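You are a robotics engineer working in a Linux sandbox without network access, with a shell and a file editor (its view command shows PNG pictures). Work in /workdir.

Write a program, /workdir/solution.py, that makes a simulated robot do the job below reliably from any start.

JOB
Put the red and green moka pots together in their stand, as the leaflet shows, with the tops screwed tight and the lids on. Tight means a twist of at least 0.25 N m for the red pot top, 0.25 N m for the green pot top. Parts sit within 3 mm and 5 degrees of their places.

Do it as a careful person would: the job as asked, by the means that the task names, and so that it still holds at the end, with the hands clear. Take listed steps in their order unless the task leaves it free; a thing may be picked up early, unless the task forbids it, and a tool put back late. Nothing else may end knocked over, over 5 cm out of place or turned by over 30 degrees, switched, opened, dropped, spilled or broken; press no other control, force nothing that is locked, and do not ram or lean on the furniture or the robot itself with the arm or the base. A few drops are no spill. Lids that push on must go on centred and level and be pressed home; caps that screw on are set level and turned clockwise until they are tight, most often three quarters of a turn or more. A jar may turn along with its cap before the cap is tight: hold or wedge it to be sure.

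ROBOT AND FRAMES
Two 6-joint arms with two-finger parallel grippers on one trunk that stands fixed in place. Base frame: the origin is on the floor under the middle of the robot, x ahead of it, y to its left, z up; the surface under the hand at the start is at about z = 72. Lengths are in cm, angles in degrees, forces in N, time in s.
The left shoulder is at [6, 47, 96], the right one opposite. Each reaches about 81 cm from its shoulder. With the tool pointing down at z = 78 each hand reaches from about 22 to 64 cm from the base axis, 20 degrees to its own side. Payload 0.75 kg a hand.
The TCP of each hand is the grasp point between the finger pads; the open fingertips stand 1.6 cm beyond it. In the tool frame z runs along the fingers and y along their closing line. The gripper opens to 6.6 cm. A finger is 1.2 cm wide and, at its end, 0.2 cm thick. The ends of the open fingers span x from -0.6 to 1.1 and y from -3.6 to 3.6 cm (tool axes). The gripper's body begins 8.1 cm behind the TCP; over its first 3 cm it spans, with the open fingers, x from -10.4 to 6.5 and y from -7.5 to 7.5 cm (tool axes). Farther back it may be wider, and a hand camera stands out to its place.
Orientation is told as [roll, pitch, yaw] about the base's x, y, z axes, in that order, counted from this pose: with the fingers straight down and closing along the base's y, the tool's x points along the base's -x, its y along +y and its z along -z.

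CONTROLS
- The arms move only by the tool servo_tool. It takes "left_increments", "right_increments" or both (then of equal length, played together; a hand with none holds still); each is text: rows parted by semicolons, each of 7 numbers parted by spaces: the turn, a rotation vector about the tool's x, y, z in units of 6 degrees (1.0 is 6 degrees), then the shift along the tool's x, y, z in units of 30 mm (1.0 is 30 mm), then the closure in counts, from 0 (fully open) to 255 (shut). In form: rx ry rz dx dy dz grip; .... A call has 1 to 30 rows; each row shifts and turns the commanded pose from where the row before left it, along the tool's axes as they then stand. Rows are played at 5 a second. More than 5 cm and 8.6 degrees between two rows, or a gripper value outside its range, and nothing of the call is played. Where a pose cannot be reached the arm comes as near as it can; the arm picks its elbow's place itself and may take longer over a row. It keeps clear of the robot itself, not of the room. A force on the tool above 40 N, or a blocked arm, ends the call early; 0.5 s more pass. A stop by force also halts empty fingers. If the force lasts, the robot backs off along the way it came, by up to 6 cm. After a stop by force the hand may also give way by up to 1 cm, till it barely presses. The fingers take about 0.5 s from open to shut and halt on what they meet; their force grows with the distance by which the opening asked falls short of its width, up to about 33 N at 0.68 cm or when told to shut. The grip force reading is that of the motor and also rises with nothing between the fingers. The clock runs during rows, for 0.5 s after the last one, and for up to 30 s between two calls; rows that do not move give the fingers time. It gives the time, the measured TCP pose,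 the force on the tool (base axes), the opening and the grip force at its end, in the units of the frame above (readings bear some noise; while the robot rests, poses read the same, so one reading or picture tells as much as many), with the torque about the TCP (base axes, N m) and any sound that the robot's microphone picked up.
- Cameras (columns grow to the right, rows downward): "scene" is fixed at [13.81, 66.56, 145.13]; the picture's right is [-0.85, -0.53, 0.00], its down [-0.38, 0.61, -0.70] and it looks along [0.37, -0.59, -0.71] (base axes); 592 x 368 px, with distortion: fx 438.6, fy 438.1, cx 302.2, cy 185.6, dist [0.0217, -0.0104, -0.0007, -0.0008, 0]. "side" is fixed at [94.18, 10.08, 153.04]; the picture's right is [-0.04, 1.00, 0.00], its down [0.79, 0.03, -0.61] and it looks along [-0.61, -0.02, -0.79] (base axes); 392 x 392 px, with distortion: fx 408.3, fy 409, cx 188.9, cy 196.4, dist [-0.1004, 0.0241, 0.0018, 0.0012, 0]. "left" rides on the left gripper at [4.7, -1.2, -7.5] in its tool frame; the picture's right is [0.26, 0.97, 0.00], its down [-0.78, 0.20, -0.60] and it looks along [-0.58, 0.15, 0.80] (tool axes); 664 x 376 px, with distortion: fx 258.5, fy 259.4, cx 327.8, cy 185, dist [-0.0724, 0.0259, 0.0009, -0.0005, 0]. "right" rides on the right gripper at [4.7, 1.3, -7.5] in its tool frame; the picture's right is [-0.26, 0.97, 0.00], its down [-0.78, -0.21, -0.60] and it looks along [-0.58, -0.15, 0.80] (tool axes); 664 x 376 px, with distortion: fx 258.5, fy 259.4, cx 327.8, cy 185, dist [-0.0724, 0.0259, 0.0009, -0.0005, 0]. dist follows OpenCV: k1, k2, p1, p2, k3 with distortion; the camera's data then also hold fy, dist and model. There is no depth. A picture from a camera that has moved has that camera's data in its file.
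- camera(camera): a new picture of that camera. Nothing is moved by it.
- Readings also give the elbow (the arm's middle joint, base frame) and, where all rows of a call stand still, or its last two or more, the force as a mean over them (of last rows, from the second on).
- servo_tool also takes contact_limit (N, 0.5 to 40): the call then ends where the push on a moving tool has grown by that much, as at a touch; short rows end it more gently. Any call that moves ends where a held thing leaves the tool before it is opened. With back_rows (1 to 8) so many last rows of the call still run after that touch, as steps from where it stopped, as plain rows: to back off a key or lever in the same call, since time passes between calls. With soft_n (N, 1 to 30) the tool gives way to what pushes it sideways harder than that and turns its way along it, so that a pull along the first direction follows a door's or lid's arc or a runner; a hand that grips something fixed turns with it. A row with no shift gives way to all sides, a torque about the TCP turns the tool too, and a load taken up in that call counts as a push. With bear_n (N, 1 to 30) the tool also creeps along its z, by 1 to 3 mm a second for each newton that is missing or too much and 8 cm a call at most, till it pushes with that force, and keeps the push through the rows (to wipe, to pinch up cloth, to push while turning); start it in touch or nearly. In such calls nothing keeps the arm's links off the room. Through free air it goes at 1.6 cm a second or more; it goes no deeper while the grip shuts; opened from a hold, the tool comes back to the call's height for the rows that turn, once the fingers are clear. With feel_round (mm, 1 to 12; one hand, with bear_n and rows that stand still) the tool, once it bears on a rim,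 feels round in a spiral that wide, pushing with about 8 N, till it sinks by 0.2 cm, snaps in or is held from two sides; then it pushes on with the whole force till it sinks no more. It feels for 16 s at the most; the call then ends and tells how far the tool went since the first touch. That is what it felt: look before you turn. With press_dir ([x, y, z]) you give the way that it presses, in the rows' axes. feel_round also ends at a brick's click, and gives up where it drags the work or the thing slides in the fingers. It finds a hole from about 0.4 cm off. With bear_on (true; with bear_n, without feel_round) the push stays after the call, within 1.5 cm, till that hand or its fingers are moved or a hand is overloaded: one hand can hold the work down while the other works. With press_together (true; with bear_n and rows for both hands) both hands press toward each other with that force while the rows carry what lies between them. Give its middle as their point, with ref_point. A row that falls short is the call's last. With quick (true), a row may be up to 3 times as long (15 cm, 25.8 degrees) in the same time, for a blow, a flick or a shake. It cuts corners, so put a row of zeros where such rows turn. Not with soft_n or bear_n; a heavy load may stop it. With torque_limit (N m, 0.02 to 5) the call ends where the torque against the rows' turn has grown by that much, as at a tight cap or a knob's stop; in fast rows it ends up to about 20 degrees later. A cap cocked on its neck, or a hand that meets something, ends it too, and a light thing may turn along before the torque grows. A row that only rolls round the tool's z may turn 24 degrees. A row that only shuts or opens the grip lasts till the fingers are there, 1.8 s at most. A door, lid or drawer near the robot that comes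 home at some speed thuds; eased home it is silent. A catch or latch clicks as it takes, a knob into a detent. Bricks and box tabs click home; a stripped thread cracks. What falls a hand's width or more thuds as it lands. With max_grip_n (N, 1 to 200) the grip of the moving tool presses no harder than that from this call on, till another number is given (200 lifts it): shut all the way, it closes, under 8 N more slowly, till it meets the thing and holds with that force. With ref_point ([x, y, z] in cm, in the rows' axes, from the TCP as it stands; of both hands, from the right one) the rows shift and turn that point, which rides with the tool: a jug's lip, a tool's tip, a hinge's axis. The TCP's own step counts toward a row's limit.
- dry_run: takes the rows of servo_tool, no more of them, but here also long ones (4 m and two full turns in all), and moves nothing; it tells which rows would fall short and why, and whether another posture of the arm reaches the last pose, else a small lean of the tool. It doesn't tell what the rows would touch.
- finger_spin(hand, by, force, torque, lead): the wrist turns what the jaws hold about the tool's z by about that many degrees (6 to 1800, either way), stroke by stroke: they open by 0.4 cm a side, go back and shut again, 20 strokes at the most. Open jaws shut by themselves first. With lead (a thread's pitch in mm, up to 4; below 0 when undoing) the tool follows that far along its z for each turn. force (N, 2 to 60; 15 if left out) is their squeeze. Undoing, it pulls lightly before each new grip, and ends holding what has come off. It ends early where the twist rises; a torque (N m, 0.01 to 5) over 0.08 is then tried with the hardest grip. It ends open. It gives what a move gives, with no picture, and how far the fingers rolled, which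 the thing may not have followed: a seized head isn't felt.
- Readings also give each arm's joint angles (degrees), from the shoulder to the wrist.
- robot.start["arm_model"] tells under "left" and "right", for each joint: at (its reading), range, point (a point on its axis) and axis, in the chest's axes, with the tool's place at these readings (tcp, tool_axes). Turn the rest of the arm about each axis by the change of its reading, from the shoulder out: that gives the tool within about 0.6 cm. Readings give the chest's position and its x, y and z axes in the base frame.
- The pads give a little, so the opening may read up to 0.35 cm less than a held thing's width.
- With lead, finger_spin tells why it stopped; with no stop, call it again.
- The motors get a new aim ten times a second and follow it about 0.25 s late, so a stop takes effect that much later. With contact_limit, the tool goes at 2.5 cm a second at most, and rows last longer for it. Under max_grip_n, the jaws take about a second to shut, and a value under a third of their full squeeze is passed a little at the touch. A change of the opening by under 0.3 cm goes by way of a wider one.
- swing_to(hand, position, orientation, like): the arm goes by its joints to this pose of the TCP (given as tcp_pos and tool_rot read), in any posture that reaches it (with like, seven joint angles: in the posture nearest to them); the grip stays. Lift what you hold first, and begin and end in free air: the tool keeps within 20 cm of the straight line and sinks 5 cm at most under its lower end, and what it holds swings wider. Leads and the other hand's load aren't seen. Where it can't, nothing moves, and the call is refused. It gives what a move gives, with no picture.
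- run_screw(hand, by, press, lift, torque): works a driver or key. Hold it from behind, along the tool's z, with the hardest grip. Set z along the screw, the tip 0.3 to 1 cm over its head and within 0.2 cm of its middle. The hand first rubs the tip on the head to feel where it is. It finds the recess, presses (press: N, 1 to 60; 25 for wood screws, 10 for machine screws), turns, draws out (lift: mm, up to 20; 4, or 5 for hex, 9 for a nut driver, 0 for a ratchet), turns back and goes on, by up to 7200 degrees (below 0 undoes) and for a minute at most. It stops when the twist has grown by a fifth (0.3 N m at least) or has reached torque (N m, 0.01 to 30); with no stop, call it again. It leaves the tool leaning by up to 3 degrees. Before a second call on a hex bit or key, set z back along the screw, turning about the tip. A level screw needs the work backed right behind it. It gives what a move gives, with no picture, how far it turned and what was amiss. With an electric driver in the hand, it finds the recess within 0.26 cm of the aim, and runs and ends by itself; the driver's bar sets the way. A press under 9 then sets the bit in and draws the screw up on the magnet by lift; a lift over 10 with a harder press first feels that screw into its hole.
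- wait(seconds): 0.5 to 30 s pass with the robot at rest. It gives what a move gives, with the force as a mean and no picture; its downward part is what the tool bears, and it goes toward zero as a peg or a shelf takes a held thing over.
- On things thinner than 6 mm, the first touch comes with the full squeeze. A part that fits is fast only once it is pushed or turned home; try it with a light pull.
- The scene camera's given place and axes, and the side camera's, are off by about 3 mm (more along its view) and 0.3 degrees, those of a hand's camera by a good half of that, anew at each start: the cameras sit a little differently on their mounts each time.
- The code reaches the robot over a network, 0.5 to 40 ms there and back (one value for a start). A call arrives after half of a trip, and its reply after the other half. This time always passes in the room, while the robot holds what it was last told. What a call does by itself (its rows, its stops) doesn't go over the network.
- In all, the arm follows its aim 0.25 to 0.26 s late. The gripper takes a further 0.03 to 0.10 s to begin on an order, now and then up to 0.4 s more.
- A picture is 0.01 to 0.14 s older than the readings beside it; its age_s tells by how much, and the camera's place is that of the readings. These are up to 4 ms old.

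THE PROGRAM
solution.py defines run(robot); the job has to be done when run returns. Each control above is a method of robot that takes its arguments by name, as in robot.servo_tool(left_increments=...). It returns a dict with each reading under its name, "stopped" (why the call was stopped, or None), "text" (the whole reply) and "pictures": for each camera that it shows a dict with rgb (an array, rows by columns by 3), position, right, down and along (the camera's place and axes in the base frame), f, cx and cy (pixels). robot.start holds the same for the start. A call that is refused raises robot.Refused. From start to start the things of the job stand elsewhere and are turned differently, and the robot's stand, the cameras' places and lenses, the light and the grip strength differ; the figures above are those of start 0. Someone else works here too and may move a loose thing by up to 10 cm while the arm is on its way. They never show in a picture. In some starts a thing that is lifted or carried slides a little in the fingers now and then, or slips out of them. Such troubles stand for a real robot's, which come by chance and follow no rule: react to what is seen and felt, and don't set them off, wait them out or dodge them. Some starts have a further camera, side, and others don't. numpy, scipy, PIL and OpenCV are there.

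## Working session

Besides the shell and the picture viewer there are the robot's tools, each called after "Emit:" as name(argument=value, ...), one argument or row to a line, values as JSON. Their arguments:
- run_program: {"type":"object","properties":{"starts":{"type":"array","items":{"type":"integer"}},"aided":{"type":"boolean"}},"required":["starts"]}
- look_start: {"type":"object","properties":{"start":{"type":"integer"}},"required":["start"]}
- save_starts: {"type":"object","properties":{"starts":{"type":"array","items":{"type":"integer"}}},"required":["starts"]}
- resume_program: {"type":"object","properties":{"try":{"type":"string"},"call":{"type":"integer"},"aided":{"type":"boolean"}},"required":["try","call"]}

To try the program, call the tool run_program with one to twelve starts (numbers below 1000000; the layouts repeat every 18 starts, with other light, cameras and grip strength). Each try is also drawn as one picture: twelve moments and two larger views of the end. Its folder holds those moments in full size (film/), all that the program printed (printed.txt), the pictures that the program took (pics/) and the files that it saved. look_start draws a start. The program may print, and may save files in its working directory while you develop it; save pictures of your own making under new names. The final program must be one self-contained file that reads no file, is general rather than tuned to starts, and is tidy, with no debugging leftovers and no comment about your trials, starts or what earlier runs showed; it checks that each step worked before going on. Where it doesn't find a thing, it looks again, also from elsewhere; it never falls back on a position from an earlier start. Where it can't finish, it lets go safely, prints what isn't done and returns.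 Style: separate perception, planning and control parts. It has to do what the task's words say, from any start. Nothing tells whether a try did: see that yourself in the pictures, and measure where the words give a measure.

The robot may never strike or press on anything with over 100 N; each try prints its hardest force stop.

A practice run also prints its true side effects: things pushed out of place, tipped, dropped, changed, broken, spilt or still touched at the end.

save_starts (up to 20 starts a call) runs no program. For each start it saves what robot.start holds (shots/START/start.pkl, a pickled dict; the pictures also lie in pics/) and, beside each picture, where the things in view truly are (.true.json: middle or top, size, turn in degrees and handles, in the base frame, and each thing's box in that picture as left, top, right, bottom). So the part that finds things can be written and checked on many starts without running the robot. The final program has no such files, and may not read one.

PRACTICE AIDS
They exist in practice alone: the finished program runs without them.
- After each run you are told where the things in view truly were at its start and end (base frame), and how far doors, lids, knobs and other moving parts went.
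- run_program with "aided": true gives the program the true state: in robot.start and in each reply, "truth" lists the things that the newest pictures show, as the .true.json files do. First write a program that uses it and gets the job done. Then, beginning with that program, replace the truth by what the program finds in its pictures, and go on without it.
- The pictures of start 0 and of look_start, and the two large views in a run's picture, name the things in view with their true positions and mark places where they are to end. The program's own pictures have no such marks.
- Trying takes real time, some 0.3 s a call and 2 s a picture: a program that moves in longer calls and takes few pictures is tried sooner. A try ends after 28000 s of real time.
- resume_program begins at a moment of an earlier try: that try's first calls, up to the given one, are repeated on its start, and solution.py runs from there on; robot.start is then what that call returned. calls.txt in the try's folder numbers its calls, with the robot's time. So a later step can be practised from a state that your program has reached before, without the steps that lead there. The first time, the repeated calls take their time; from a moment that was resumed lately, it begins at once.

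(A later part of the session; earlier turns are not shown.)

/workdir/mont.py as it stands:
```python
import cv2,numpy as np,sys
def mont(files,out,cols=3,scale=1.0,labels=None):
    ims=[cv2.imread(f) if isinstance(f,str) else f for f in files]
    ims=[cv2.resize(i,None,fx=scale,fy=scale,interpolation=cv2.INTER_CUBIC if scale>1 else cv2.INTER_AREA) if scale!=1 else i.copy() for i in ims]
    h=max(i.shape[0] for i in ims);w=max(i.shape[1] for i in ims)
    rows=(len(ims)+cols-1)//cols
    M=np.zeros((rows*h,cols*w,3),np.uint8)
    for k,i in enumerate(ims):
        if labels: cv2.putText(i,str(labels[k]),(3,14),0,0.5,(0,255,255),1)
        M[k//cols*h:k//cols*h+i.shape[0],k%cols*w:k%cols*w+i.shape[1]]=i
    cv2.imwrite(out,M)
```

View /workdir/v/a.png

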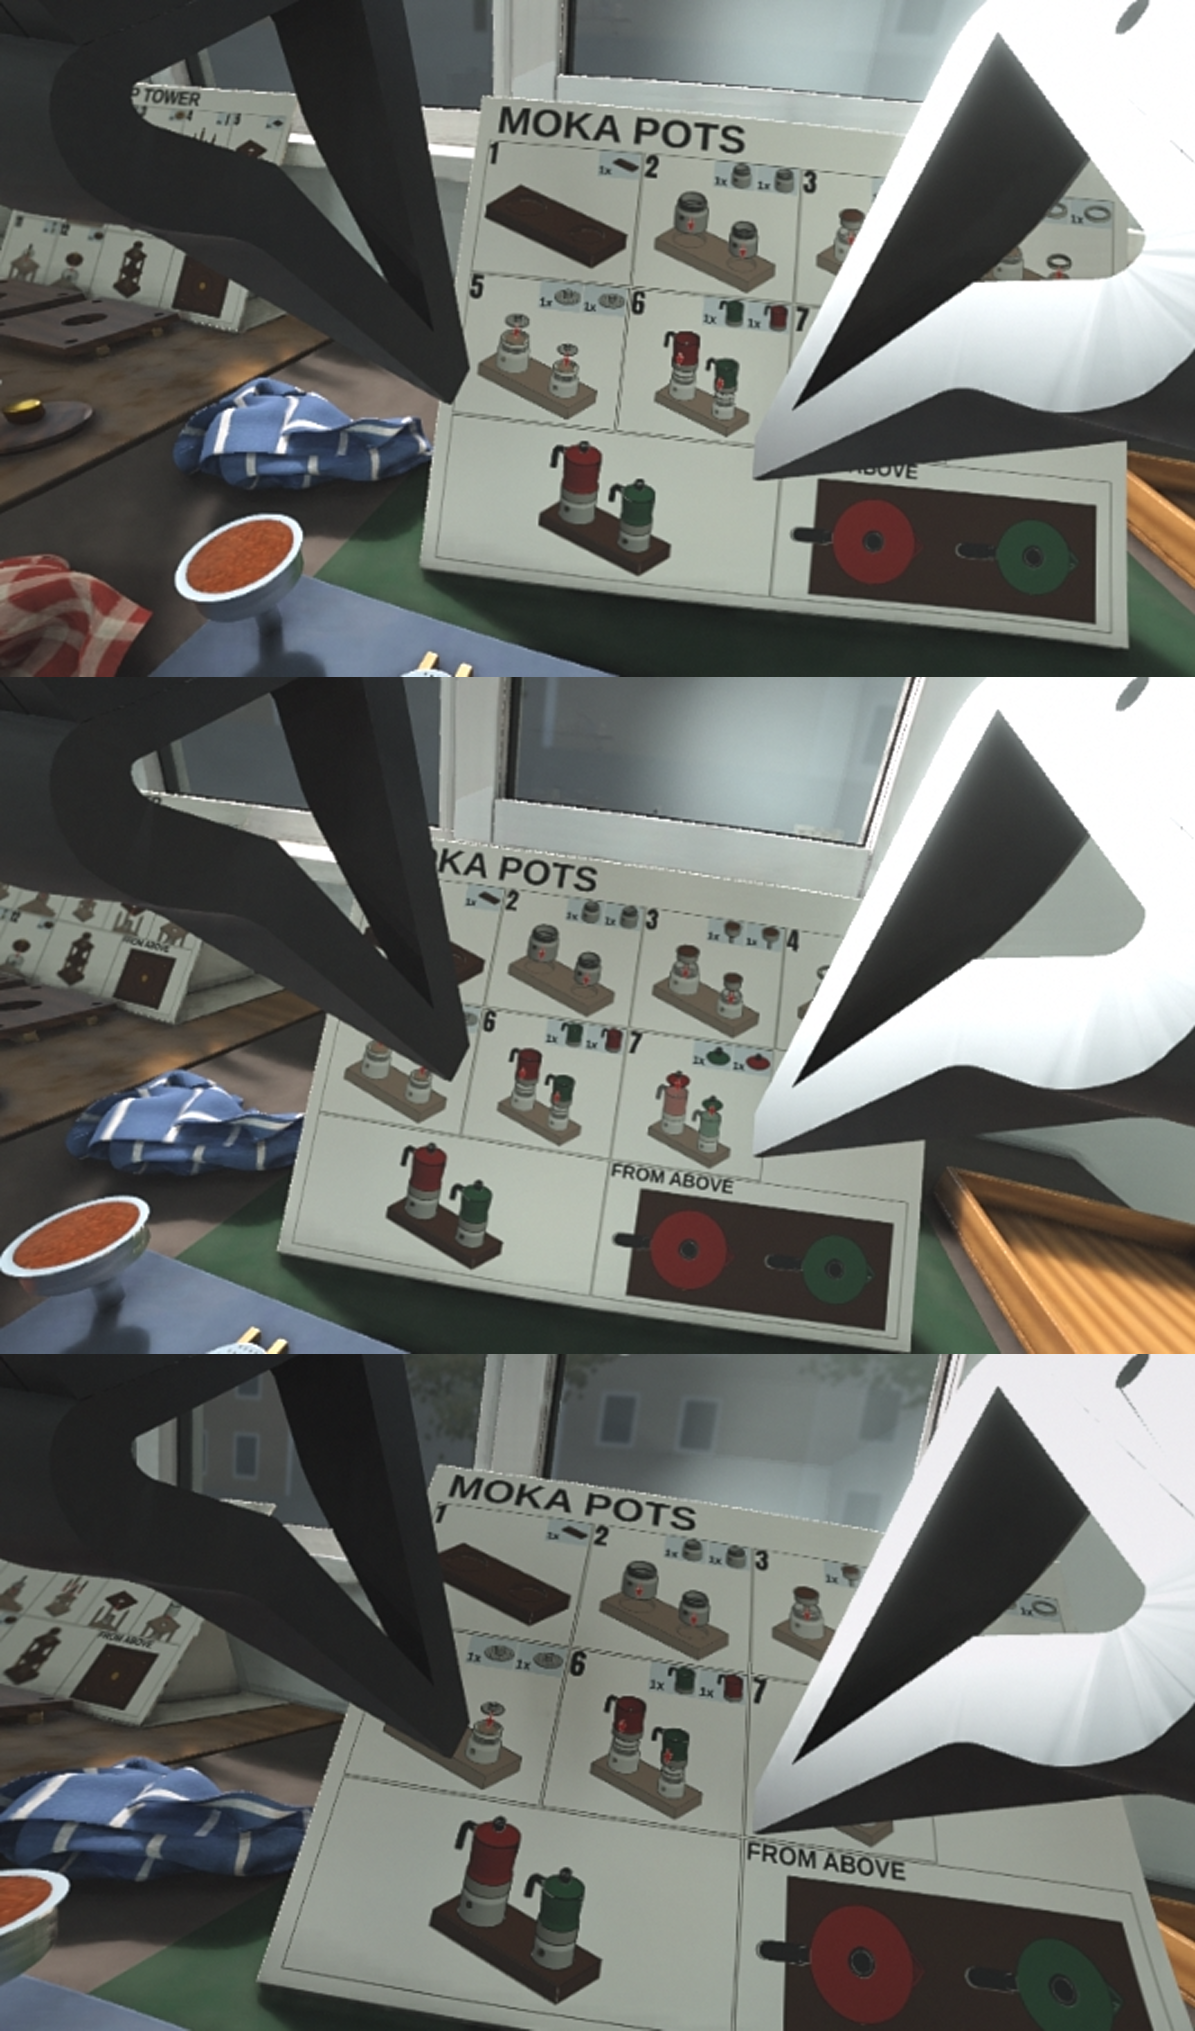

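View /workdir/v/b.png

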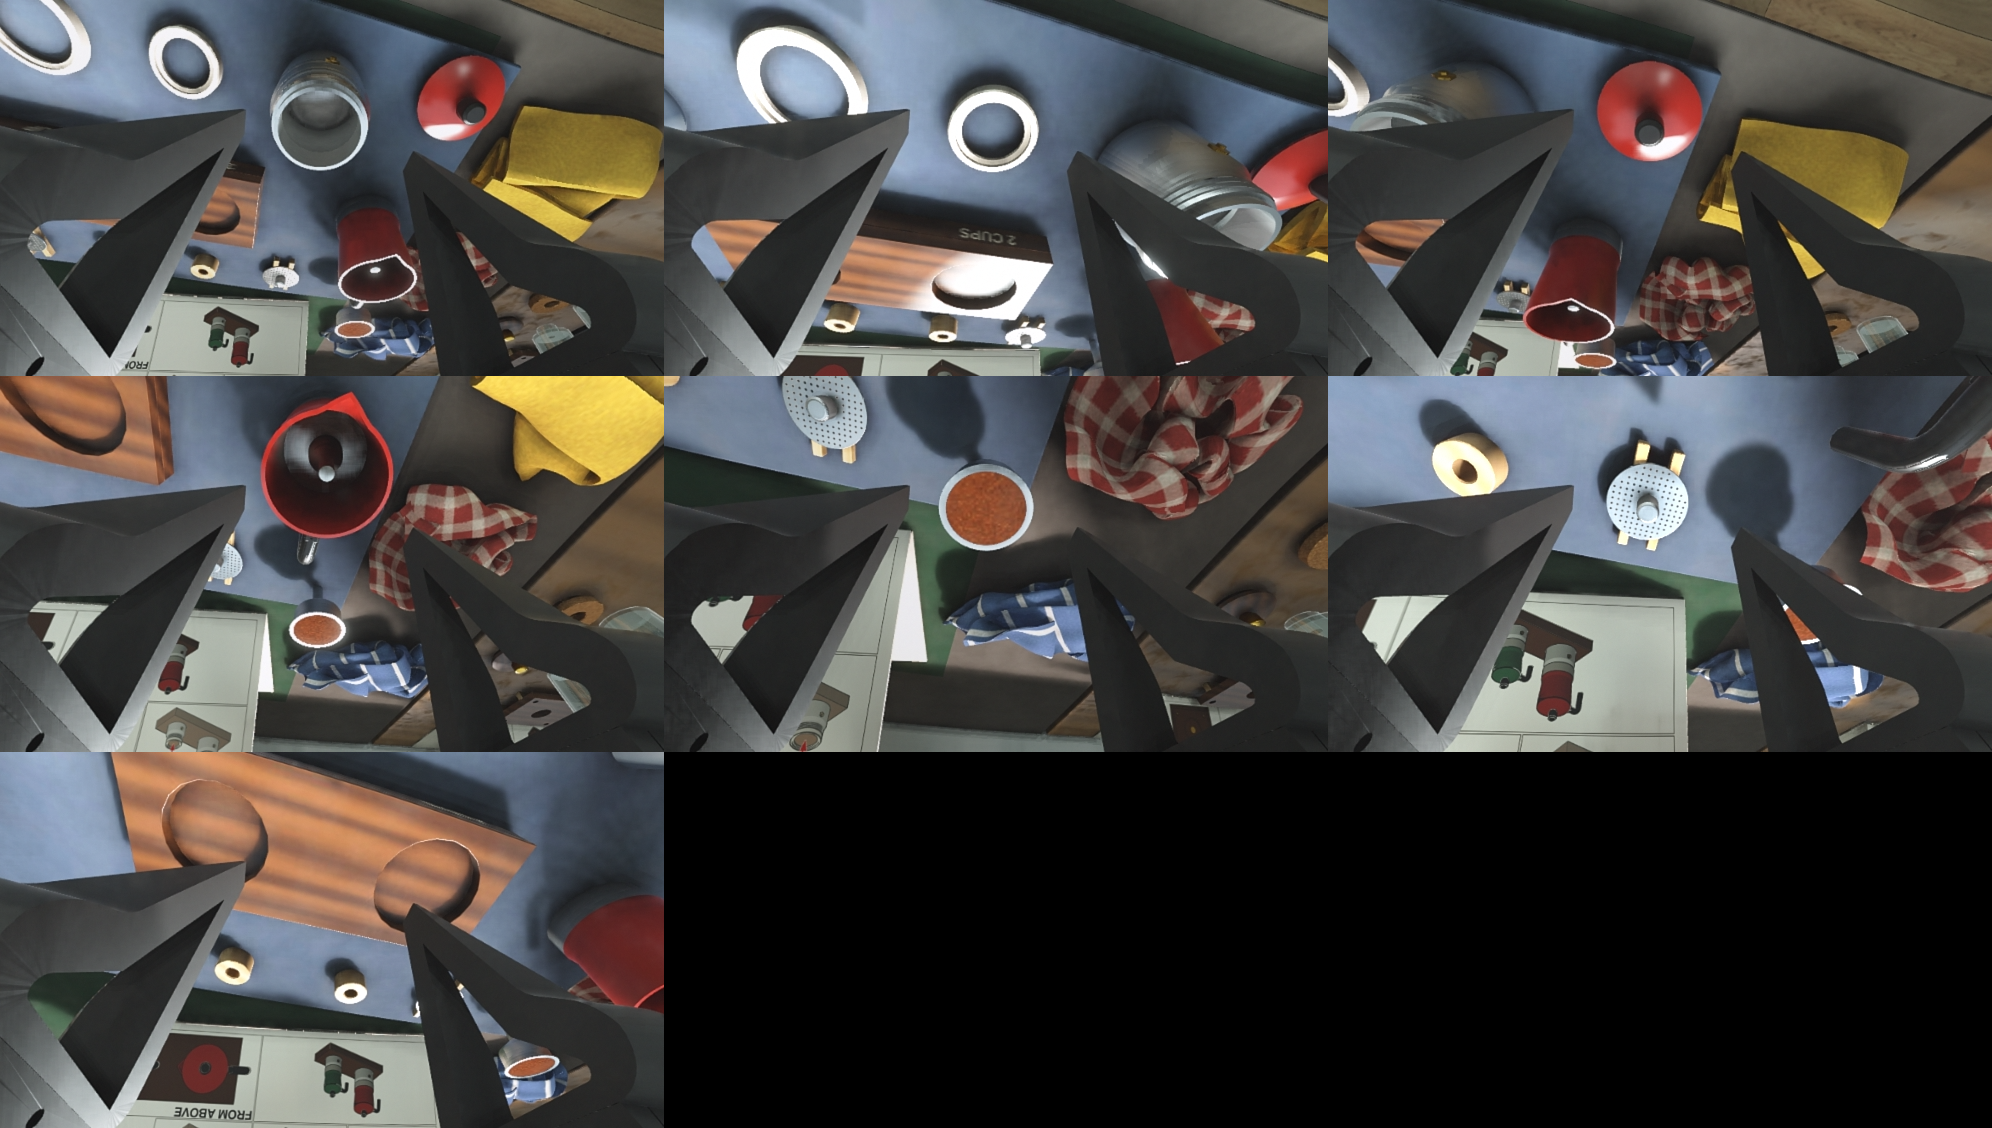

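View /workdir/runs/003_start0/film.png

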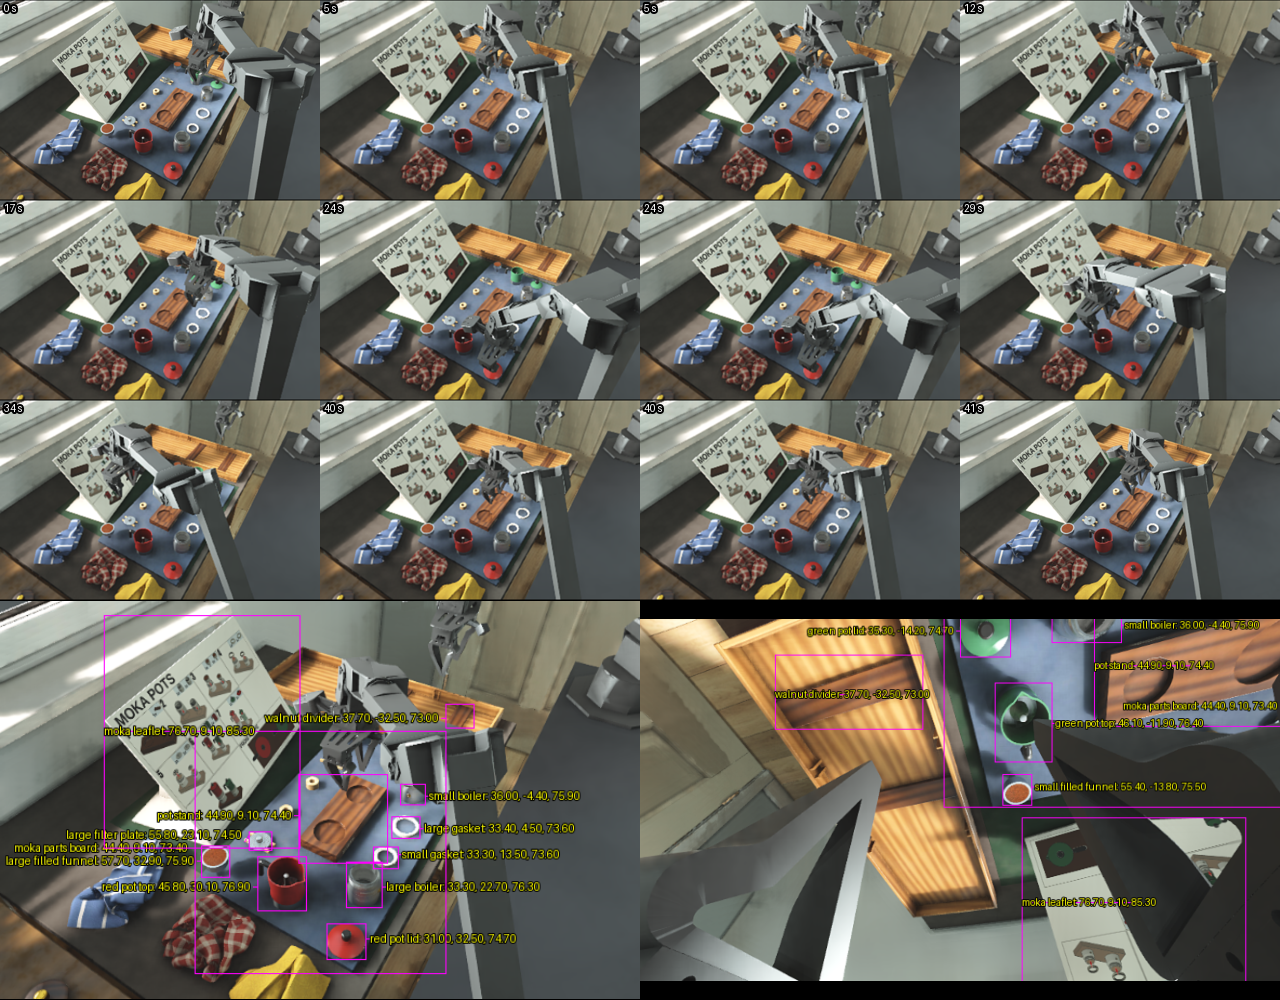

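```bash
cd /workdir; cat > exp/lib1.py <<'E'
import numpy as np, pickle, time, math
from scipy.spatial.transform import Rotation as Rot
R0=np.diag([-1.,1,-1])
def rpy2R(rpy): return Rot.from_euler('xyz',rpy,degrees=True).as_matrix()@R0
def R2rpy(R): return Rot.from_matrix(R@R0).as_euler('xyz',degrees=True)
def rot(v): return Rot.from_rotvec(v).as_matrix()
def rvec(R): return Rot.from_matrix(R).as_rotvec()
J6=[0,1,3,4,5,6]
class Kin:
    def __init__(s,m,chest=(0,0,96)):
        s.at=np.radians(np.array(m['at'])[J6]);s.pt=np.array(m['point'])[J6]+chest
        s.ax=np.array(m['axis'])[J6];s.ax/=np.linalg.norm(s.ax,axis=1)[:,None]
        s.tcp=np.array(m['tcp'])+chest;u,_,vt=np.linalg.svd(np.array(m['tool_axes']).T);s.R=u@vt
        s.lim=np.radians(np.array(m['range'])[J6]);s.sh=s.pt[1]
    def fk(s,q,jac=False):
        R=np.eye(3);t=np.zeros(3);A=[];P=[]
        for i in range(6):
            A.append(R@s.ax[i]);P.append(R@s.pt[i]+t)
            Ri=rot(s.ax[i]*(q[i]-s.at[i]));t=R@(s.pt[i]-Ri@s.pt[i])+t;R=R@Ri
        p=R@s.tcp+t;Rt=R@s.R
        if not jac: return p,Rt
        A=np.array(A);P=np.array(P)
        return p,Rt,np.vstack([np.cross(A,p-P).T,A.T]),P,A
    def ik(s,p,R,q):
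        q=q.copy()
        for i in range(30):
            p1,R1,J,_,_=s.fk(q,True);e=np.r_[p-p1,rvec(R@R1.T)]
            if np.abs(e).max()<1e-6: break
            d=np.linalg.lstsq(J,e,rcond=None)[0];q+=d*min(1,0.3/np.abs(d).max())
        return q
class Arm:
    def __init__(s,W,side):
        s.W=W;s.side=side;s.grip=0;s.kin=Kin(W.robot.start['arm_model'][side]);s.sync()
    def sync(s): s.cp=s.p;s.cR=s.R
    @property
    def p(s): return np.array(s.W.last[s.side+'_tcp_pos'])
    @property
    def R(s): return rpy2R(s.W.last[s.side+'_tool_rot'])
    @property
    def q(s): return np.radians(np.array(s.W.last[s.side+'_joint angles'])[J6])
    @property
    def f(s): return np.array(s.W.last[s.side+'_contact_force'])
    @property
    def w(s): return s.W.last[s.side+'_grip_width']
    def heading(s,p): return math.degrees(math.atan2(p[1]-s.kin.sh[1],p[0]-s.kin.sh[0]))
    def ori(s,p,tilt=0,roll=0):
        return rot([0,0,math.radians(s.heading(p))])@rot([0,-math.radians(tilt),0])@rot([0,0,math.radians(roll)])@R0
    def rows(s,p,R,step=3.0,ang=7.0,grip=None,n=None):
        g=s.grip if grip is None else grip
        rv=rvec(s.cR.T@R)
        n=n or max(1,math.ceil(np.linalg.norm(p-s.cp)/step),math.ceil(np.degrees(np.linalg.norm(rv))/ang))
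        out=[];Rc=s.cR
        for i in range(n):
            d=Rc.T@(p-s.cp)/n/3
            r=np.degrees(rv)/n/6
            out.append(' '.join(f'{v:.5f}' for v in [*r,*d])+f' {int(g)}')
            Rc=Rc@rot(rv/n)
        s.cp=np.array(p,float);s.cR=R
        return out
    def play(s,rows,**k):
        for i in range(0,len(rows),30):
            r=s.W.call('servo_tool',**{s.side+'_increments':';'.join(rows[i:i+30])},**k)
            if r['stopped']: s.sync();break
        s.W.moves.append(dict(side=s.side,cp=s.cp,cR=s.cR,p=s.p,R=s.R,q=s.q,f=s.f,m=s.W.last[s.side+'_moment'],stop=r['stopped'],n=len(rows)))
        return r
    def go(s,p,R=None,step=3.0,ang=7.0,hold=0,**k):
        p=np.array(p,float);R=s.cR if R is None else R
        return s.play(s.rows(p,R,step,ang)+[f'0 0 0 0 0 0 {s.grip}']*hold,**k)
    def setgrip(s,g,**k):
        s.grip=g
        return s.play([f'0 0 0 0 0 0 {g}'],**k)
    def show(s,tag=''):
        L=s.W.last;d=s.side
        print(tag,'t',L['time_s'],'p',L[d+'_tcp_pos'],'r',L[d+'_tool_rot'],'F',L[d+'_contact_force'],'M',L[d+'_moment'],'w',L[d+'_grip_width'],L[d+'_finger_force'],'stop',L['stopped'])
class World:
    def __init__(s,robot):
        s.robot=robot;s.last=dict(robot.start);s.log=[];s.truth={};s.moves=[]
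        s.L=Arm(s,'left');s.Rr=Arm(s,'right');s.note(robot.start)
    def note(s,r):
        for t in (r.get('truth') or []): s.truth[t['name']]=t
    def call(s,name,**k):
        r=getattr(s.robot,name)(**k)
        s.last.update(r);s.note(r)
        return r
    def pic(s,cam,tag=''):
        r=s.call('camera',camera=cam)
        s.log.append(dict(tag=tag,cam=cam,pic=r['pictures'][cam],truth=dict(s.truth),move=len(s.moves)-1,read={k:v for k,v in s.last.items() if k not in('pictures','text','truth')}))
        return r['pictures'][cam]
    def save(s,name='log.pkl'):
        pickle.dump(dict(log=s.log,moves=s.moves,model=s.robot.start['arm_model']),open(name,'wb'))
E
cat > exp/e2.py <<'E'
def run(robot):
    W=World(robot);rng=np.random.default_rng(1)
    b=np.array(W.truth['moka parts board']['centre'])
    for A,O in ((W.L,W.Rr),(W.Rr,W.L)):
        sg=1 if O.side=='left' else -1
        p=np.array([32,sg*45,104.]);O.go(p,O.ori(p))
        n=0
        while n<(30 if A.side=='left' else 16):
            p=np.array([b[0]+rng.uniform(-18,8),b[1]+rng.uniform(-27,25),rng.uniform(87,100)])
            tilt=rng.uniform(-25,15) if n%2 else 0;roll=rng.uniform(-70,70)
            if n%5==4: roll=rng.uniform(-130,130)
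            R=A.ori(p,tilt,roll);wr=p-20*R[:,2]
            if np.linalg.norm(wr-A.kin.sh)>58.5 or np.linalg.norm((wr-A.kin.sh)[:2])<26: continue
            cam=p+R@[4.7,0,-7.5];al=R@[-.58,0,.8];hit=cam+al*(73-cam[2])/al[2]
            if abs(hit[0]-b[0])>18 or abs(hit[1]-b[1])>25: continue
            n+=1
            # go by way of roll 0
            pm=(A.cp+p)/2
            if np.linalg.norm((pm-A.kin.sh)[:2])<26: pm[0]+=8
            A.play(A.rows(pm,A.ori(pm))+A.rows(p,R)+['0 0 0 0 0 0 0']*2)
            W.pic(A.side,'cal')
            if n%6==0:
                for k in range(3):
                    A.go(A.cp+rng.normal(0,.6,3),hold=2);W.pic(A.side,'small')
            else:
                for k in range(2):
                    A.go(A.cp+rng.normal(0,.3,3),hold=k*2)
    W.save()
E
cat exp/lib1.py exp/e2.py > solution.py
```

```text
(no output)
```

Emit:
run_program(
  starts=[0,2,5],
  aided=true,
)

```text
start 0: the program ran to its end; ended at 269 s after 214 calls; force stops 0; side effects: none; picture: runs/004_start0/film.png
truly, at the start (base frame, cm): pot stand middle [44.9, 9.1, 74.4], turned -90.0 degrees; large boiler middle [33.3, 22.7, 76.3], turned -90.0 degrees; large filled funnel middle [57.7, 32.9, 75.9], turned -165.0 degrees; large gasket middle [33.4, 4.5, 73.6], turned -90.0 degrees; large filter plate middle [55.8, 23.1, 74.5], turned -90.0 degrees; red pot lid middle [31.0, 32.5, 74.7], turned -89.0 degrees; small boiler middle [36.0, -4.4, 75.9], turned -176.0 degrees; small filled funnel middle [55.4, -13.8, 75.5], turned 5.0 degrees; small gasket middle [33.3, 13.5, 73.6], turned -90.0 degrees; small filter plate middle [55.9, -4.9, 74.5], turned -90.0 degrees; green pot lid middle [35.3, -14.2, 74.7], turned 121.0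 degrees; red pot top middle [45.8, 30.1, 76.9], turned -180.0 degrees; green pot top middle [46.1, -11.9, 76.4], turned -180.0 degrees; moka parts board middle [44.4, 9.1, 73.4], turned -90.0 degrees; walnut divider middle [37.7, -32.5, 73.0], turned -90.0 degrees; walnut divider middle [55.0, -32.5, 73.0], turned -90.0 degrees
truly, at the end (base frame, cm): pot stand middle [44.9, 9.1, 74.4], turned -90.0 degrees; large boiler middle [33.3, 22.7, 76.3], turned -90.0 degrees; large filled funnel middle [57.7, 32.9, 75.9], turned -165.0 degrees; large gasket middle [33.4, 4.5, 73.6], turned -90.0 degrees; large filter plate middle [55.8, 23.1, 74.5], turned -90.0 degrees; red pot lid middle [31.0, 32.5, 74.7], turned -89.0 degrees; small boiler middle [36.0, -4.4, 75.9], turned -176.0 degrees; small filled funnel middle [55.4, -13.8, 75.5], turned 5.0 degrees; small gasket middle [33.3, 13.5, 73.6], turned -90.0 degrees; small filter plate middle [55.9, -4.9, 74.5], turned -90.0 degrees; green pot lid middle [35.3, -14.2, 74.7], turned 121.0 degrees; red pot top middle [45.8, 30.1, 76.9], turned -180.0 degrees; green pot top middle [46.1, -11.9, 76.4], turned -180.0 degrees; walnut divider middle [37.7, -32.5, 73.0], turned -90.0 degrees; moka parts board middle [44.4, 9.1, 73.4], turned -90.0 degrees; walnut divider middle [55.0, -32.5, 73.0], turned -90.0 degrees

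start 2: the program ran to its end; ended at 256 s after 214 calls; force stops 0; side effects: none; picture: runs/004_start2/film.png
truly, at the start (base frame, cm): pot stand middle [43.0, -2.2, 74.4], turned 87.0 degrees; large boiler middle [32.6, 12.9, 76.3], turned -91.0 degrees; large filled funnel middle [57.3, -7.9, 75.9], turned 125.0 degrees; large gasket middle [36.6, 21.9, 73.6], turned -100.0 degrees; large filter plate middle [55.1, 13.0, 74.5], turned -91.0 degrees; red pot lid middle [41.7, 14.0, 74.7], turned -177.0 degrees; small boiler middle [31.1, -10.5, 75.9], turned -55.0 degrees; small filled funnel middle [51.7, 0.6, 75.5], turned -69.0 degrees; small gasket middle [30.4, 3.5, 73.6], turned 92.0 degrees; small filter plate middle [54.9, -15.0, 74.5], turned -91.0 degrees; green pot lid middle [30.4, -22.0, 74.7], turned -173.0 degrees; red pot top middle [56.2, 20.6, 76.9], turned 172.0 degrees; green pot top middle [50.5, -24.0, 76.4], turned -17.0 degrees; moka parts board middle [43.5, -0.9, 73.4], turned -91.0 degrees; yellow bar cloth middle [35.4, 35.4, 74.1]; red napkin middle [51.1, 34.2, 73.6]
truly, at the end (base frame, cm): pot stand middle [43.0, -2.2, 74.4], turned 87.0 degrees; large boiler middle [32.6, 12.9, 76.3], turned -91.0 degrees; large filled funnel middle [57.3, -7.9, 75.9], turned 125.0 degrees; large gasket middle [36.6, 21.9, 73.6], turned -100.0 degrees; large filter plate middle [55.1, 13.0, 74.5], turned -91.0 degrees; red pot lid middle [41.7, 14.0, 74.7], turned -177.0 degrees; small boiler middle [31.1, -10.5, 75.9], turned -55.0 degrees; small filled funnel middle [51.7, 0.6, 75.5], turned -69.0 degrees; small gasket middle [30.4, 3.5, 73.6], turned 92.0 degrees; small filter plate middle [54.9, -15.0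, 74.5], turned -91.0 degrees; green pot lid middle [30.4, -22.0, 74.7], turned -173.0 degrees; red pot top middle [56.2, 20.6, 76.9], turned 172.0 degrees; green pot top middle [50.5, -24.0, 76.4], turned -17.0 degrees; moka parts board middle [43.5, -0.9, 73.4], turned -91.0 degrees; walnut divider middle [37.7, -42.5, 73.0], turned -90.0 degrees; yellow bar cloth middle [35.4, 35.4, 74.1]

start 5: the program ran to its end; ended at 259 s after 214 calls; force stops 0; side effects: none; picture: runs/004_start5/film.png
truly, at the start (base frame, cm): pot stand middle [45.5, 7.0, 74.4], turned -90.0 degrees; large boiler middle [31.4, 20.1, 76.3], turned 159.0 degrees; large filled funnel middle [55.9, -16.6, 75.9], turned 112.0 degrees; large gasket middle [34.0, 2.5, 73.6], turned -90.0 degrees; large filter plate middle [56.5, 21.0, 74.5], turned -90.0 degrees; red pot lid middle [34.1, 32.3, 74.7], turned 124.0 degrees; small boiler middle [34.0, -6.7, 75.9], turned -90.0 degrees; small filled funnel middle [59.1, 13.6, 75.5], turned 97.0 degrees; small gasket middle [36.1, 9.9, 73.6], turned 104.0 degrees; small filter plate middle [56.5, -7.0, 74.5], turned -90.0 degrees; green pot lid middle [34.0, -16.0, 74.7], turned -90.0 degrees; red pot top middle [51.9, 30.2, 76.9], turned -45.0 degrees; green pot top middle [45.0, -11.7, 76.4], turned 77.0 degrees; walnut divider middle [37.7, -32.5, 73.0], turned -90.0 degrees; walnut divider middle [55.0, -32.5, 73.0], turned -90.0 degrees; moka parts board middle [45.0, 7.0, 73.4], turned -90.0 degrees
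truly, at the end (base frame, cm): pot stand middle [45.5, 7.0, 74.4], turned -90.0 degrees; large boiler middle [31.4, 20.1, 76.3], turned 159.0 degrees; large filled funnel middle [55.9, -16.6, 75.9], turned 112.0 degrees; large gasket middle [34.0, 2.5, 73.6], turned -90.0 degrees; large filter plate middle [56.5, 21.0, 74.5], turned -90.0 degrees; red pot lid middle [34.1, 32.3, 74.7], turned 124.0 degrees; small boiler middle [34.0, -6.7, 75.9], turned -90.0 degrees; small filled funnel middle [59.1, 13.6, 75.5], turned 97.0 degrees; small gasket middle [36.1, 9.9, 73.6], turned 104.0 degrees; small filter plate middle [56.5, -7.0, 74.5], turned -90.0 degrees; green pot lid middle [34.0, -16.0, 74.7], turned -90.0 degrees; red pot top middle [51.9, 30.2, 76.9], turned -45.0 degrees; green pot top middle [45.0, -11.7, 76.4], turned 77.0 degrees; moka parts board middle [45.0, 7.0, 73.4], turned -90.0 degrees; walnut divider middle [37.7, -32.5, 73.0], turned -90.0 degrees; yellow bar cloth middle [35.4, 45.4, 74.1]
```

```bash
cd /workdir; cat > exp/a2.py <<'E'
import sys;sys.path.insert(0,'exp')
from lib1 import *
np.set_printoptions(precision=2,suppress=True,linewidth=200)
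D=pickle.load(open('runs/004_start0/log.pkl','rb'))
K={s:Kin(D['model'][s]) for s in('left','right')}
prev={}
for i,m in enumerate(D['moves'][:48]):
    k=K[m['side']]
    qm=k.ik(m['p'],m['R'],m['q']);qc=k.ik(m['cp'],m['cR'],m['q'])
    d=np.degrees(qc-prev.get(m['side'],qc));prev[m['side']]=qc
    print(i,m['n'],'dp',m['p']-m['cp'],'dq',np.degrees(qm-qc),'step',d, 'ik-q',np.abs(np.degrees(qm-m['q'])).max().round(2))
E
python3 exp/a2.py
```

```text
0 10 dp [ 0.17  0.09 -0.16] dq [-0.44  0.5  -0.12  0.8  -0.17 -0.51] step [0. 0. 0. 0. 0. 0.] ik-q 0.07
1 13 dp [0.12 0.18 0.32] dq [-0.17 -0.52  0.27 -0.13 -0.09  0.03] step [0. 0. 0. 0. 0. 0.] ik-q 0.08
2 1 dp [0.04 0.04 0.32] dq [-0.01 -0.24 -0.2  -0.15  0.2  -0.01] step [-0.16 -0.03  0.04 -0.   -0.01 -0.16] ik-q 0.11
3 3 dp [-0.05  0.12  0.27] dq [ 0.02 -0.65  0.6  -0.13 -0.29  0.02] step [-0.01  0.73 -1.16 -0.    0.43 -0.02] ik-q 0.11
4 11 dp [-0.    0.04  0.41] dq [-0.01 -0.61  0.26 -0.02 -0.03  0.33] step [ -0.6    6.01   7.13  -0.02  -4.27 -28.63] ik-q 0.06
5 1 dp [0.08 0.03 0.5 ] dq [-0.08 -0.52 -0.08 -0.04  0.22  0.26] step [ 0.07 -0.06  0.28  0.01 -0.21  0.07] ik-q 0.08
6 3 dp [ 0.02 -0.37  0.82] dq [ 0.23 -0.4  -0.96 -0.03  0.57  0.44] step [-0.53  0.39  0.89 -0.08 -1.28 -0.52] ik-q 0.05
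7 15 dp [-0.22 -0.15  0.27] dq [ 0.28 -0.5   0.38  0.01 -0.16  0.31] step [-12.02   0.23  -6.25   0.07  -2.86  -5.54] ik-q 0.06
8 1 dp [-0.02 -0.27 -0.06] dq [ 0.2   0.38 -0.58  0.08  0.13  0.12] step [-0.55 -0.84  2.16 -0.   -1.32 -0.54] ik-q 0.08
9 3 dp [-0.1  -0.13 -1.28] dq [ 0.13  1.76 -0.67  0.13  0.27  0.04] step [-0.41 -1.29  1.94 -0.   -0.65 -0.41] ik-q 0.17
10 12 dp [0.13 0.11 0.22] dq [-0.06 -0.58  0.43 -0.37 -0.39 -0.1 ] step [18.01 -5.27  7.36  0.05 20.43 68.23] ik-q 0.04
11 1 dp [0.15 0.1  0.27] dq [-0.01 -0.53  0.26 -0.49 -0.22 -0.18] step [ 0.48  0.    0.04  0.19 -0.04  0.47] ik-q 0.09
12 3 dp [ 0.15 -0.    0.25] dq [ 0.03 -0.33 -0.06 -0.44 -0.11 -0.04] step [ 0.3  -0.26  0.39  0.12 -0.13  0.29] ik-q 0.13
13 21 dp [ 0.04 -0.17 -0.45] dq [ 0.1   0.98 -0.33  0.14 -0.16 -0.23] step [-18.58 -27.42  46.78  -0.26 -41.9   71.76] ik-q 0.06
14 1 dp [-0.02 -0.16 -0.1 ] dq [ 0.1   0.26 -0.12  0.24 -0.15 -0.19] step [-0.3   0.73 -0.14  0.   -0.59 -0.3 ] ik-q 0.12
15 3 dp [ 0.07 -0.16 -0.18] dq [ 0.01  0.39 -0.12  0.23 -0.38 -0.27] step [ 0.08 -0.22  0.11 -0.    0.11  0.08] ik-q 0.12
16 20 dp [-0.21 -0.17  0.44] dq [ 0.17 -0.74  0.34  0.33  0.02 -0.22] step [-13.43  26.92 -43.61  -0.04  33.12 -72.59] ik-q 0.07
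17 3 dp [-0.05  0.06  0.4 ] dq [-0.19 -0.6   0.2   0.35  0.11 -0.27] step [ 0.73  1.76 -3.38  0.21  1.62  0.71] ik-q 0.07
18 3 dp [-0.1  -0.15  0.36] dq [ 0.05 -0.44  0.03  0.41  0.12 -0.04] step [-0.23  1.84 -2.3  -0.06  0.46 -0.22] ik-q 0.13
19 3 dp [-0.12 -0.17  0.32] dq [ 0.04 -0.46  0.13  0.51  0.01 -0.03] step [-0.39  0.44 -1.84 -0.11  1.4  -0.38] ik-q 0.14
20 13 dp [ 0.17 -0.09 -0.49] dq [-0.23  1.09 -0.46  0.34 -0.07 -0.43] step [ 14.1  -28.07  45.87  -0.01 -34.2   26.73] ik-q 0.06
21 1 dp [ 0.02 -0.2  -0.33] dq [ 0.05  0.8  -0.41  0.33  0.03 -0.15] step [-0.52  0.28  0.03 -0.   -0.31 -0.52] ik-q 0.06
22 3 dp [ 0.01 -0.18 -0.46] dq [ 0.04  0.9  -0.25  0.33 -0.23 -0.15] step [-0.15 -0.28  0.09 -0.    0.19 -0.15] ik-q 0.06
23 15 dp [0.24 0.08 0.19] dq [-0.26 -0.22 -0.   -0.05 -0.02  0.13] step [ 18.25  39.16 -59.33  -0.05  34.68 -56.71] ik-q 0.06
24 1 dp [ 0.25 -0.04 -0.17] dq [-0.15  0.67 -0.93 -0.2   0.4  -0.14] step [ 0.63 -0.82  1.54  0.16 -0.71  0.62] ik-q 0.06
25 3 dp [ 0.19  0.03 -0.78] dq [-0.12  1.43 -1.03 -0.22  0.45 -0.08] step [ 0.34 -0.69  1.68  0.08 -0.99  0.33] ik-q 0.05
26 12 dp [-0.23 -0.16  0.08] dq [ 0.17 -0.49  0.73  0.3  -0.45  0.25] step [-24.77  -7.25  -8.38  -0.25   1.13 -12.06] ik-q 0.07
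27 1 dp [-0.08 -0.11  0.21] dq [ 0.03 -0.17 -0.1   0.3   0.06  0.01] step [ 0.15  0.71 -0.4   0.   -0.31  0.15] ik-q 0.1
28 3 dp [-0.19 -0.28  0.18] dq [ 0.25 -0.14 -0.09  0.3   0.03  0.14] step [-0.3   1.43 -2.2  -0.    0.76 -0.31] ik-q 0.09
29 10 dp [ 0.15 -0.19 -0.58] dq [-0.    1.16 -0.46  0.12 -0.08  0.24] step [  6.38 -23.74  43.47   0.     0.12   1.74] ik-q 0.1
30 1 dp [-0.14  0.06 -0.59] dq [ 0.05  0.59  0.47  0.06 -0.22  0.04] step [ 0.17  0.49 -1.14  0.06  0.65  0.17] ik-q 0.04
31 3 dp [-0.18  0.06  0.27] dq [ 0.11 -0.5   0.23  0.02  0.22  0.08] step [ 0.03  1.58 -0.97  0.01 -0.62  0.03] ik-q 0.07
32 13 dp [0.15 0.05 0.2 ] dq [-0.15 -0.23  0.04 -0.02 -0.09  0.1 ] step [ 11.87  27.44 -35.85  -0.08 -11.45 -21.17] ik-q 0.06
33 1 dp [0.16 0.01 0.31] dq [-0.13 -0.16 -0.28 -0.02  0.16  0.02] step [-0.    1.   -1.58  0.    0.59 -0.  ] ik-q 0.06
34 3 dp [ 0.24 -0.1  -0.03] dq [-0.12  0.61 -1.08 -0.08  0.41  0.04] step [-0.01 -0.54  1.26 -0.   -0.71 -0.01] ik-q 0.18
35 14 dp [-0.01 -0.28 -0.63] dq [ 0.18  1.25 -0.56  0.35  0.14 -0.25] step [-19.34 -35.13  54.44   0.03 -25.05  45.13] ik-q 0.08
36 3 dp [-0.22  0.04 -0.73] dq [-0.01  0.71  0.44  0.35 -0.32 -0.13] step [ 0.67  0.52 -1.82 -0.08  1.3   0.71] ik-q 0.06
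37 3 dp [-0.15 -0.01 -0.13] dq [-0.04  0.08  0.14  0.43  0.08 -0.21] step [ 1.03  0.6   0.26 -0.12 -0.86  1.09] ik-q 0.09
38 3 dp [-0.1  -0.38 -0.3 ] dq [ 0.34  0.79 -0.56  0.41  0.28  0.17] step [-0.93 -0.7   2.54  0.11 -1.84 -0.98] ik-q 0.06
39 9 dp [ 0.25 -0.29 -0.43] dq [-0.12  1.19 -0.57  0.72 -0.18 -0.73] step [-11.48 -13.46   7.22   0.11  11.99  22.68] ik-q 0.08
40 1 dp [ 0.22 -0.15 -0.48] dq [-0.31  1.15 -0.41  0.68 -0.16 -0.6 ] step [ 0.34 -0.02 -0.12  0.    0.14  0.34] ik-q 0.06
41 3 dp [-0.19 -0.14 -0.81] dq [-0.02  0.98  0.47  0.68 -0.43 -0.3 ] step [-0.46 -0.21 -0.96 -0.    1.17 -0.46] ik-q 0.05
42 19 dp [-0.27  0.16  0.08] dq [ 0.09 -0.84  1.38 -0.02 -0.59  0.35] step [ 21.59  42.22 -52.39  -0.07  -1.05 -94.59] ik-q 0.08
43 1 dp [-0.24 -0.25 -1.16] dq [ 0.37  1.33 -0.26 -0.06 -0.13  0.37] step [-0.42 -2.12  3.33  0.09 -1.21 -0.45] ik-q 0.14
44 3 dp [-0.02  0.02 -1.32] dq [-0.02  1.4  -0.08  0.06 -0.28 -0.05] step [ 0.44 -0.17  0.26 -0.09 -0.09  0.47] ik-q 0.1
45 18 dp [-0.02 -0.35 -0.61] dq [ 0.36  1.39 -0.77  0.11  0.15  0.27] step [ -6.09 -23.8   44.82   0.02  -9.79  34.3 ] ik-q 0.08
46 1 dp [ 0.1  -0.1  -0.55] dq [ 0.01  1.2  -0.6   0.02  0.12 -0.13] step [ 0.77 -0.49  1.86  0.   -1.37  0.77] ik-q 0.11
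47 3 dp [-0.19 -0.08 -0.71] dq [ 0.24  0.96  0.15  0.08 -0.47  0.07] step [-0.38  0.17 -0.64 -0.    0.47 -0.38] ik-q 0.07
```

```bash
cd /workdir; cat > exp/vis.py <<'E'
import sys;sys.path.insert(0,'/workdir/exp');sys.path.insert(0,'/workdir')
from lib1 import *
import cv2
from mont import mont
np.set_printoptions(precision=2,suppress=True,linewidth=200)
class Cam:
    def __init__(s,pic):
        s.rgb=pic['rgb'];s.c=np.array(pic['position'],float)
        u,_,vt=np.linalg.svd(np.array([pic['right'],pic['down'],pic['along']]).T);s.R=u@vt
        s.f=np.array([pic['f'],pic['fy']]);s.o=np.array([pic['cx'],pic['cy']]);s.d=np.array(pic['dist'])
    def proj(s,P,c=None,R=None):
        X=(np.asarray(P,float)-(s.c if c is None else c))@(s.R if R is None else R)
        z=np.maximum(X[...,2],1e-3);x=X[...,0]/z;y=X[...,1]/z;r2=np.minimum(x*x+y*y,9);k1,k2,p1,p2,_=s.d
        g=1+k1*r2+k2*r2*r2
        return np.stack([x*g+2*p1*x*y+p2*(r2+2*x*x),y*g+p1*(r2+2*y*y)+2*p2*x*y],-1)*s.f+s.o
    def rays(s,uv):
        K=np.array([[s.f[0],0,s.o[0]],[0,s.f[1],s.o[1]],[0,0,1]])
        n=cv2.undistortPointsIter(np.asarray(uv,float).reshape(-1,1,2),K,s.d,None,None,(3,30,1e-8)).reshape(-1,2)
        return np.c_[n,np.ones(len(n))]@s.R.T
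    def hit(s,uv,z):
        d=s.rays(uv);return s.c+d*((z-s.c[2])/d[:,2])[:,None]
def circ(c,r,z,n=48):
    a=np.arange(n)*2*np.pi/n;return np.c_[c[0]+r*np.cos(a),c[1]+r*np.sin(a),np.full(n,z)]
def rect(c,yaw,L,Wd,z,step=1.0):
    a=np.radians(yaw);u=np.array([np.cos(a),np.sin(a)]);v=np.array([-u[1],u[0]]);C=[c[:2]+i*u*L/2+j*v*Wd/2 for i,j in((1,1),(-1,1),(-1,-1),(1,-1))]
    out=[]
    for i in range(4):
        n=int(np.linalg.norm(C[i]-C[(i+1)%4])/step);t=(np.arange(n)+.5)/n
        out.append(np.c_[C[i]+t[:,None]*(C[(i+1)%4]-C[i]),np.full(n,z)])
    return out
def model(T):
    M=[]
    for n,t in T.items():
        c=np.array(t['centre']);z0,z1=t['foot_top_z'];r=t['size'][1]/2
        if n=='pot stand': M+=[(n,x) for x in rect(c,t['yaw'],21,8.4,z1,.5)]
        elif 'board' in n: M+=[(n,x) for x in rect(c,t['yaw'],54,33,73.2)]
        elif 'funnel' in n: M.append((n,circ(c,r,z1)))
        elif 'gasket' in n: M.append((n,circ(c,r,z0+.4)))
        elif 'plate' in n: M.append((n,circ(c,r,z0+.15)))
        elif 'lid' in n: M.append((n,circ(c,r,z0+.5)))
        elif 'boiler' in n: M.append((n,circ(c,r-.4,z1)))
        elif 'pot top' in n:
            a=np.radians(t['yaw']);M.append((n,circ(c[:2]+1.15*np.array([np.cos(a),np.sin(a)]),r,z1)))
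    return M
def draw(cam,M,sc=1,col=(255,0,255),im=None):
    if im is None: im=cv2.resize(cam.rgb[:,:,::-1],None,fx=sc,fy=sc,interpolation=cv2.INTER_CUBIC)
    for n,P in M:
        for u,v in (cam.proj(P)+.5)*sc-.5:
            if 0<=u<im.shape[1] and 0<=v<im.shape[0]: cv2.circle(im,(int(round(u)),int(round(v))),1,col,-1)
    return im
E
python3 -c "
import sys;sys.path.insert(0,'exp')
from vis import *
D=pickle.load(open('runs/004_start0/log.pkl','rb'))
L=[l for l in D['log'] if l['tag']=='cal']
mont([draw(Cam(l['pic']),model(l['truth'])) for l in L[:40:4]+L[41:43]],'v/a.png',3)
"
```

```text
Traceback (most recent call last):
  File "<string>", line 6, in <module>
    mont([draw(Cam(l['pic']),model(l['truth'])) for l in L[:40:4]+L[41:43]],'v/a.png',3)
                             ~~~~~^^^^^^^^^^^^
  File "/workdir/exp/vis.py", line 34, in model
    c=np.array(t['centre']);z0,z1=t['foot_top_z'];r=t['size'][1]/2
                                  ~^^^^^^^^^^^^^^
KeyError: 'foot_top_z'
```

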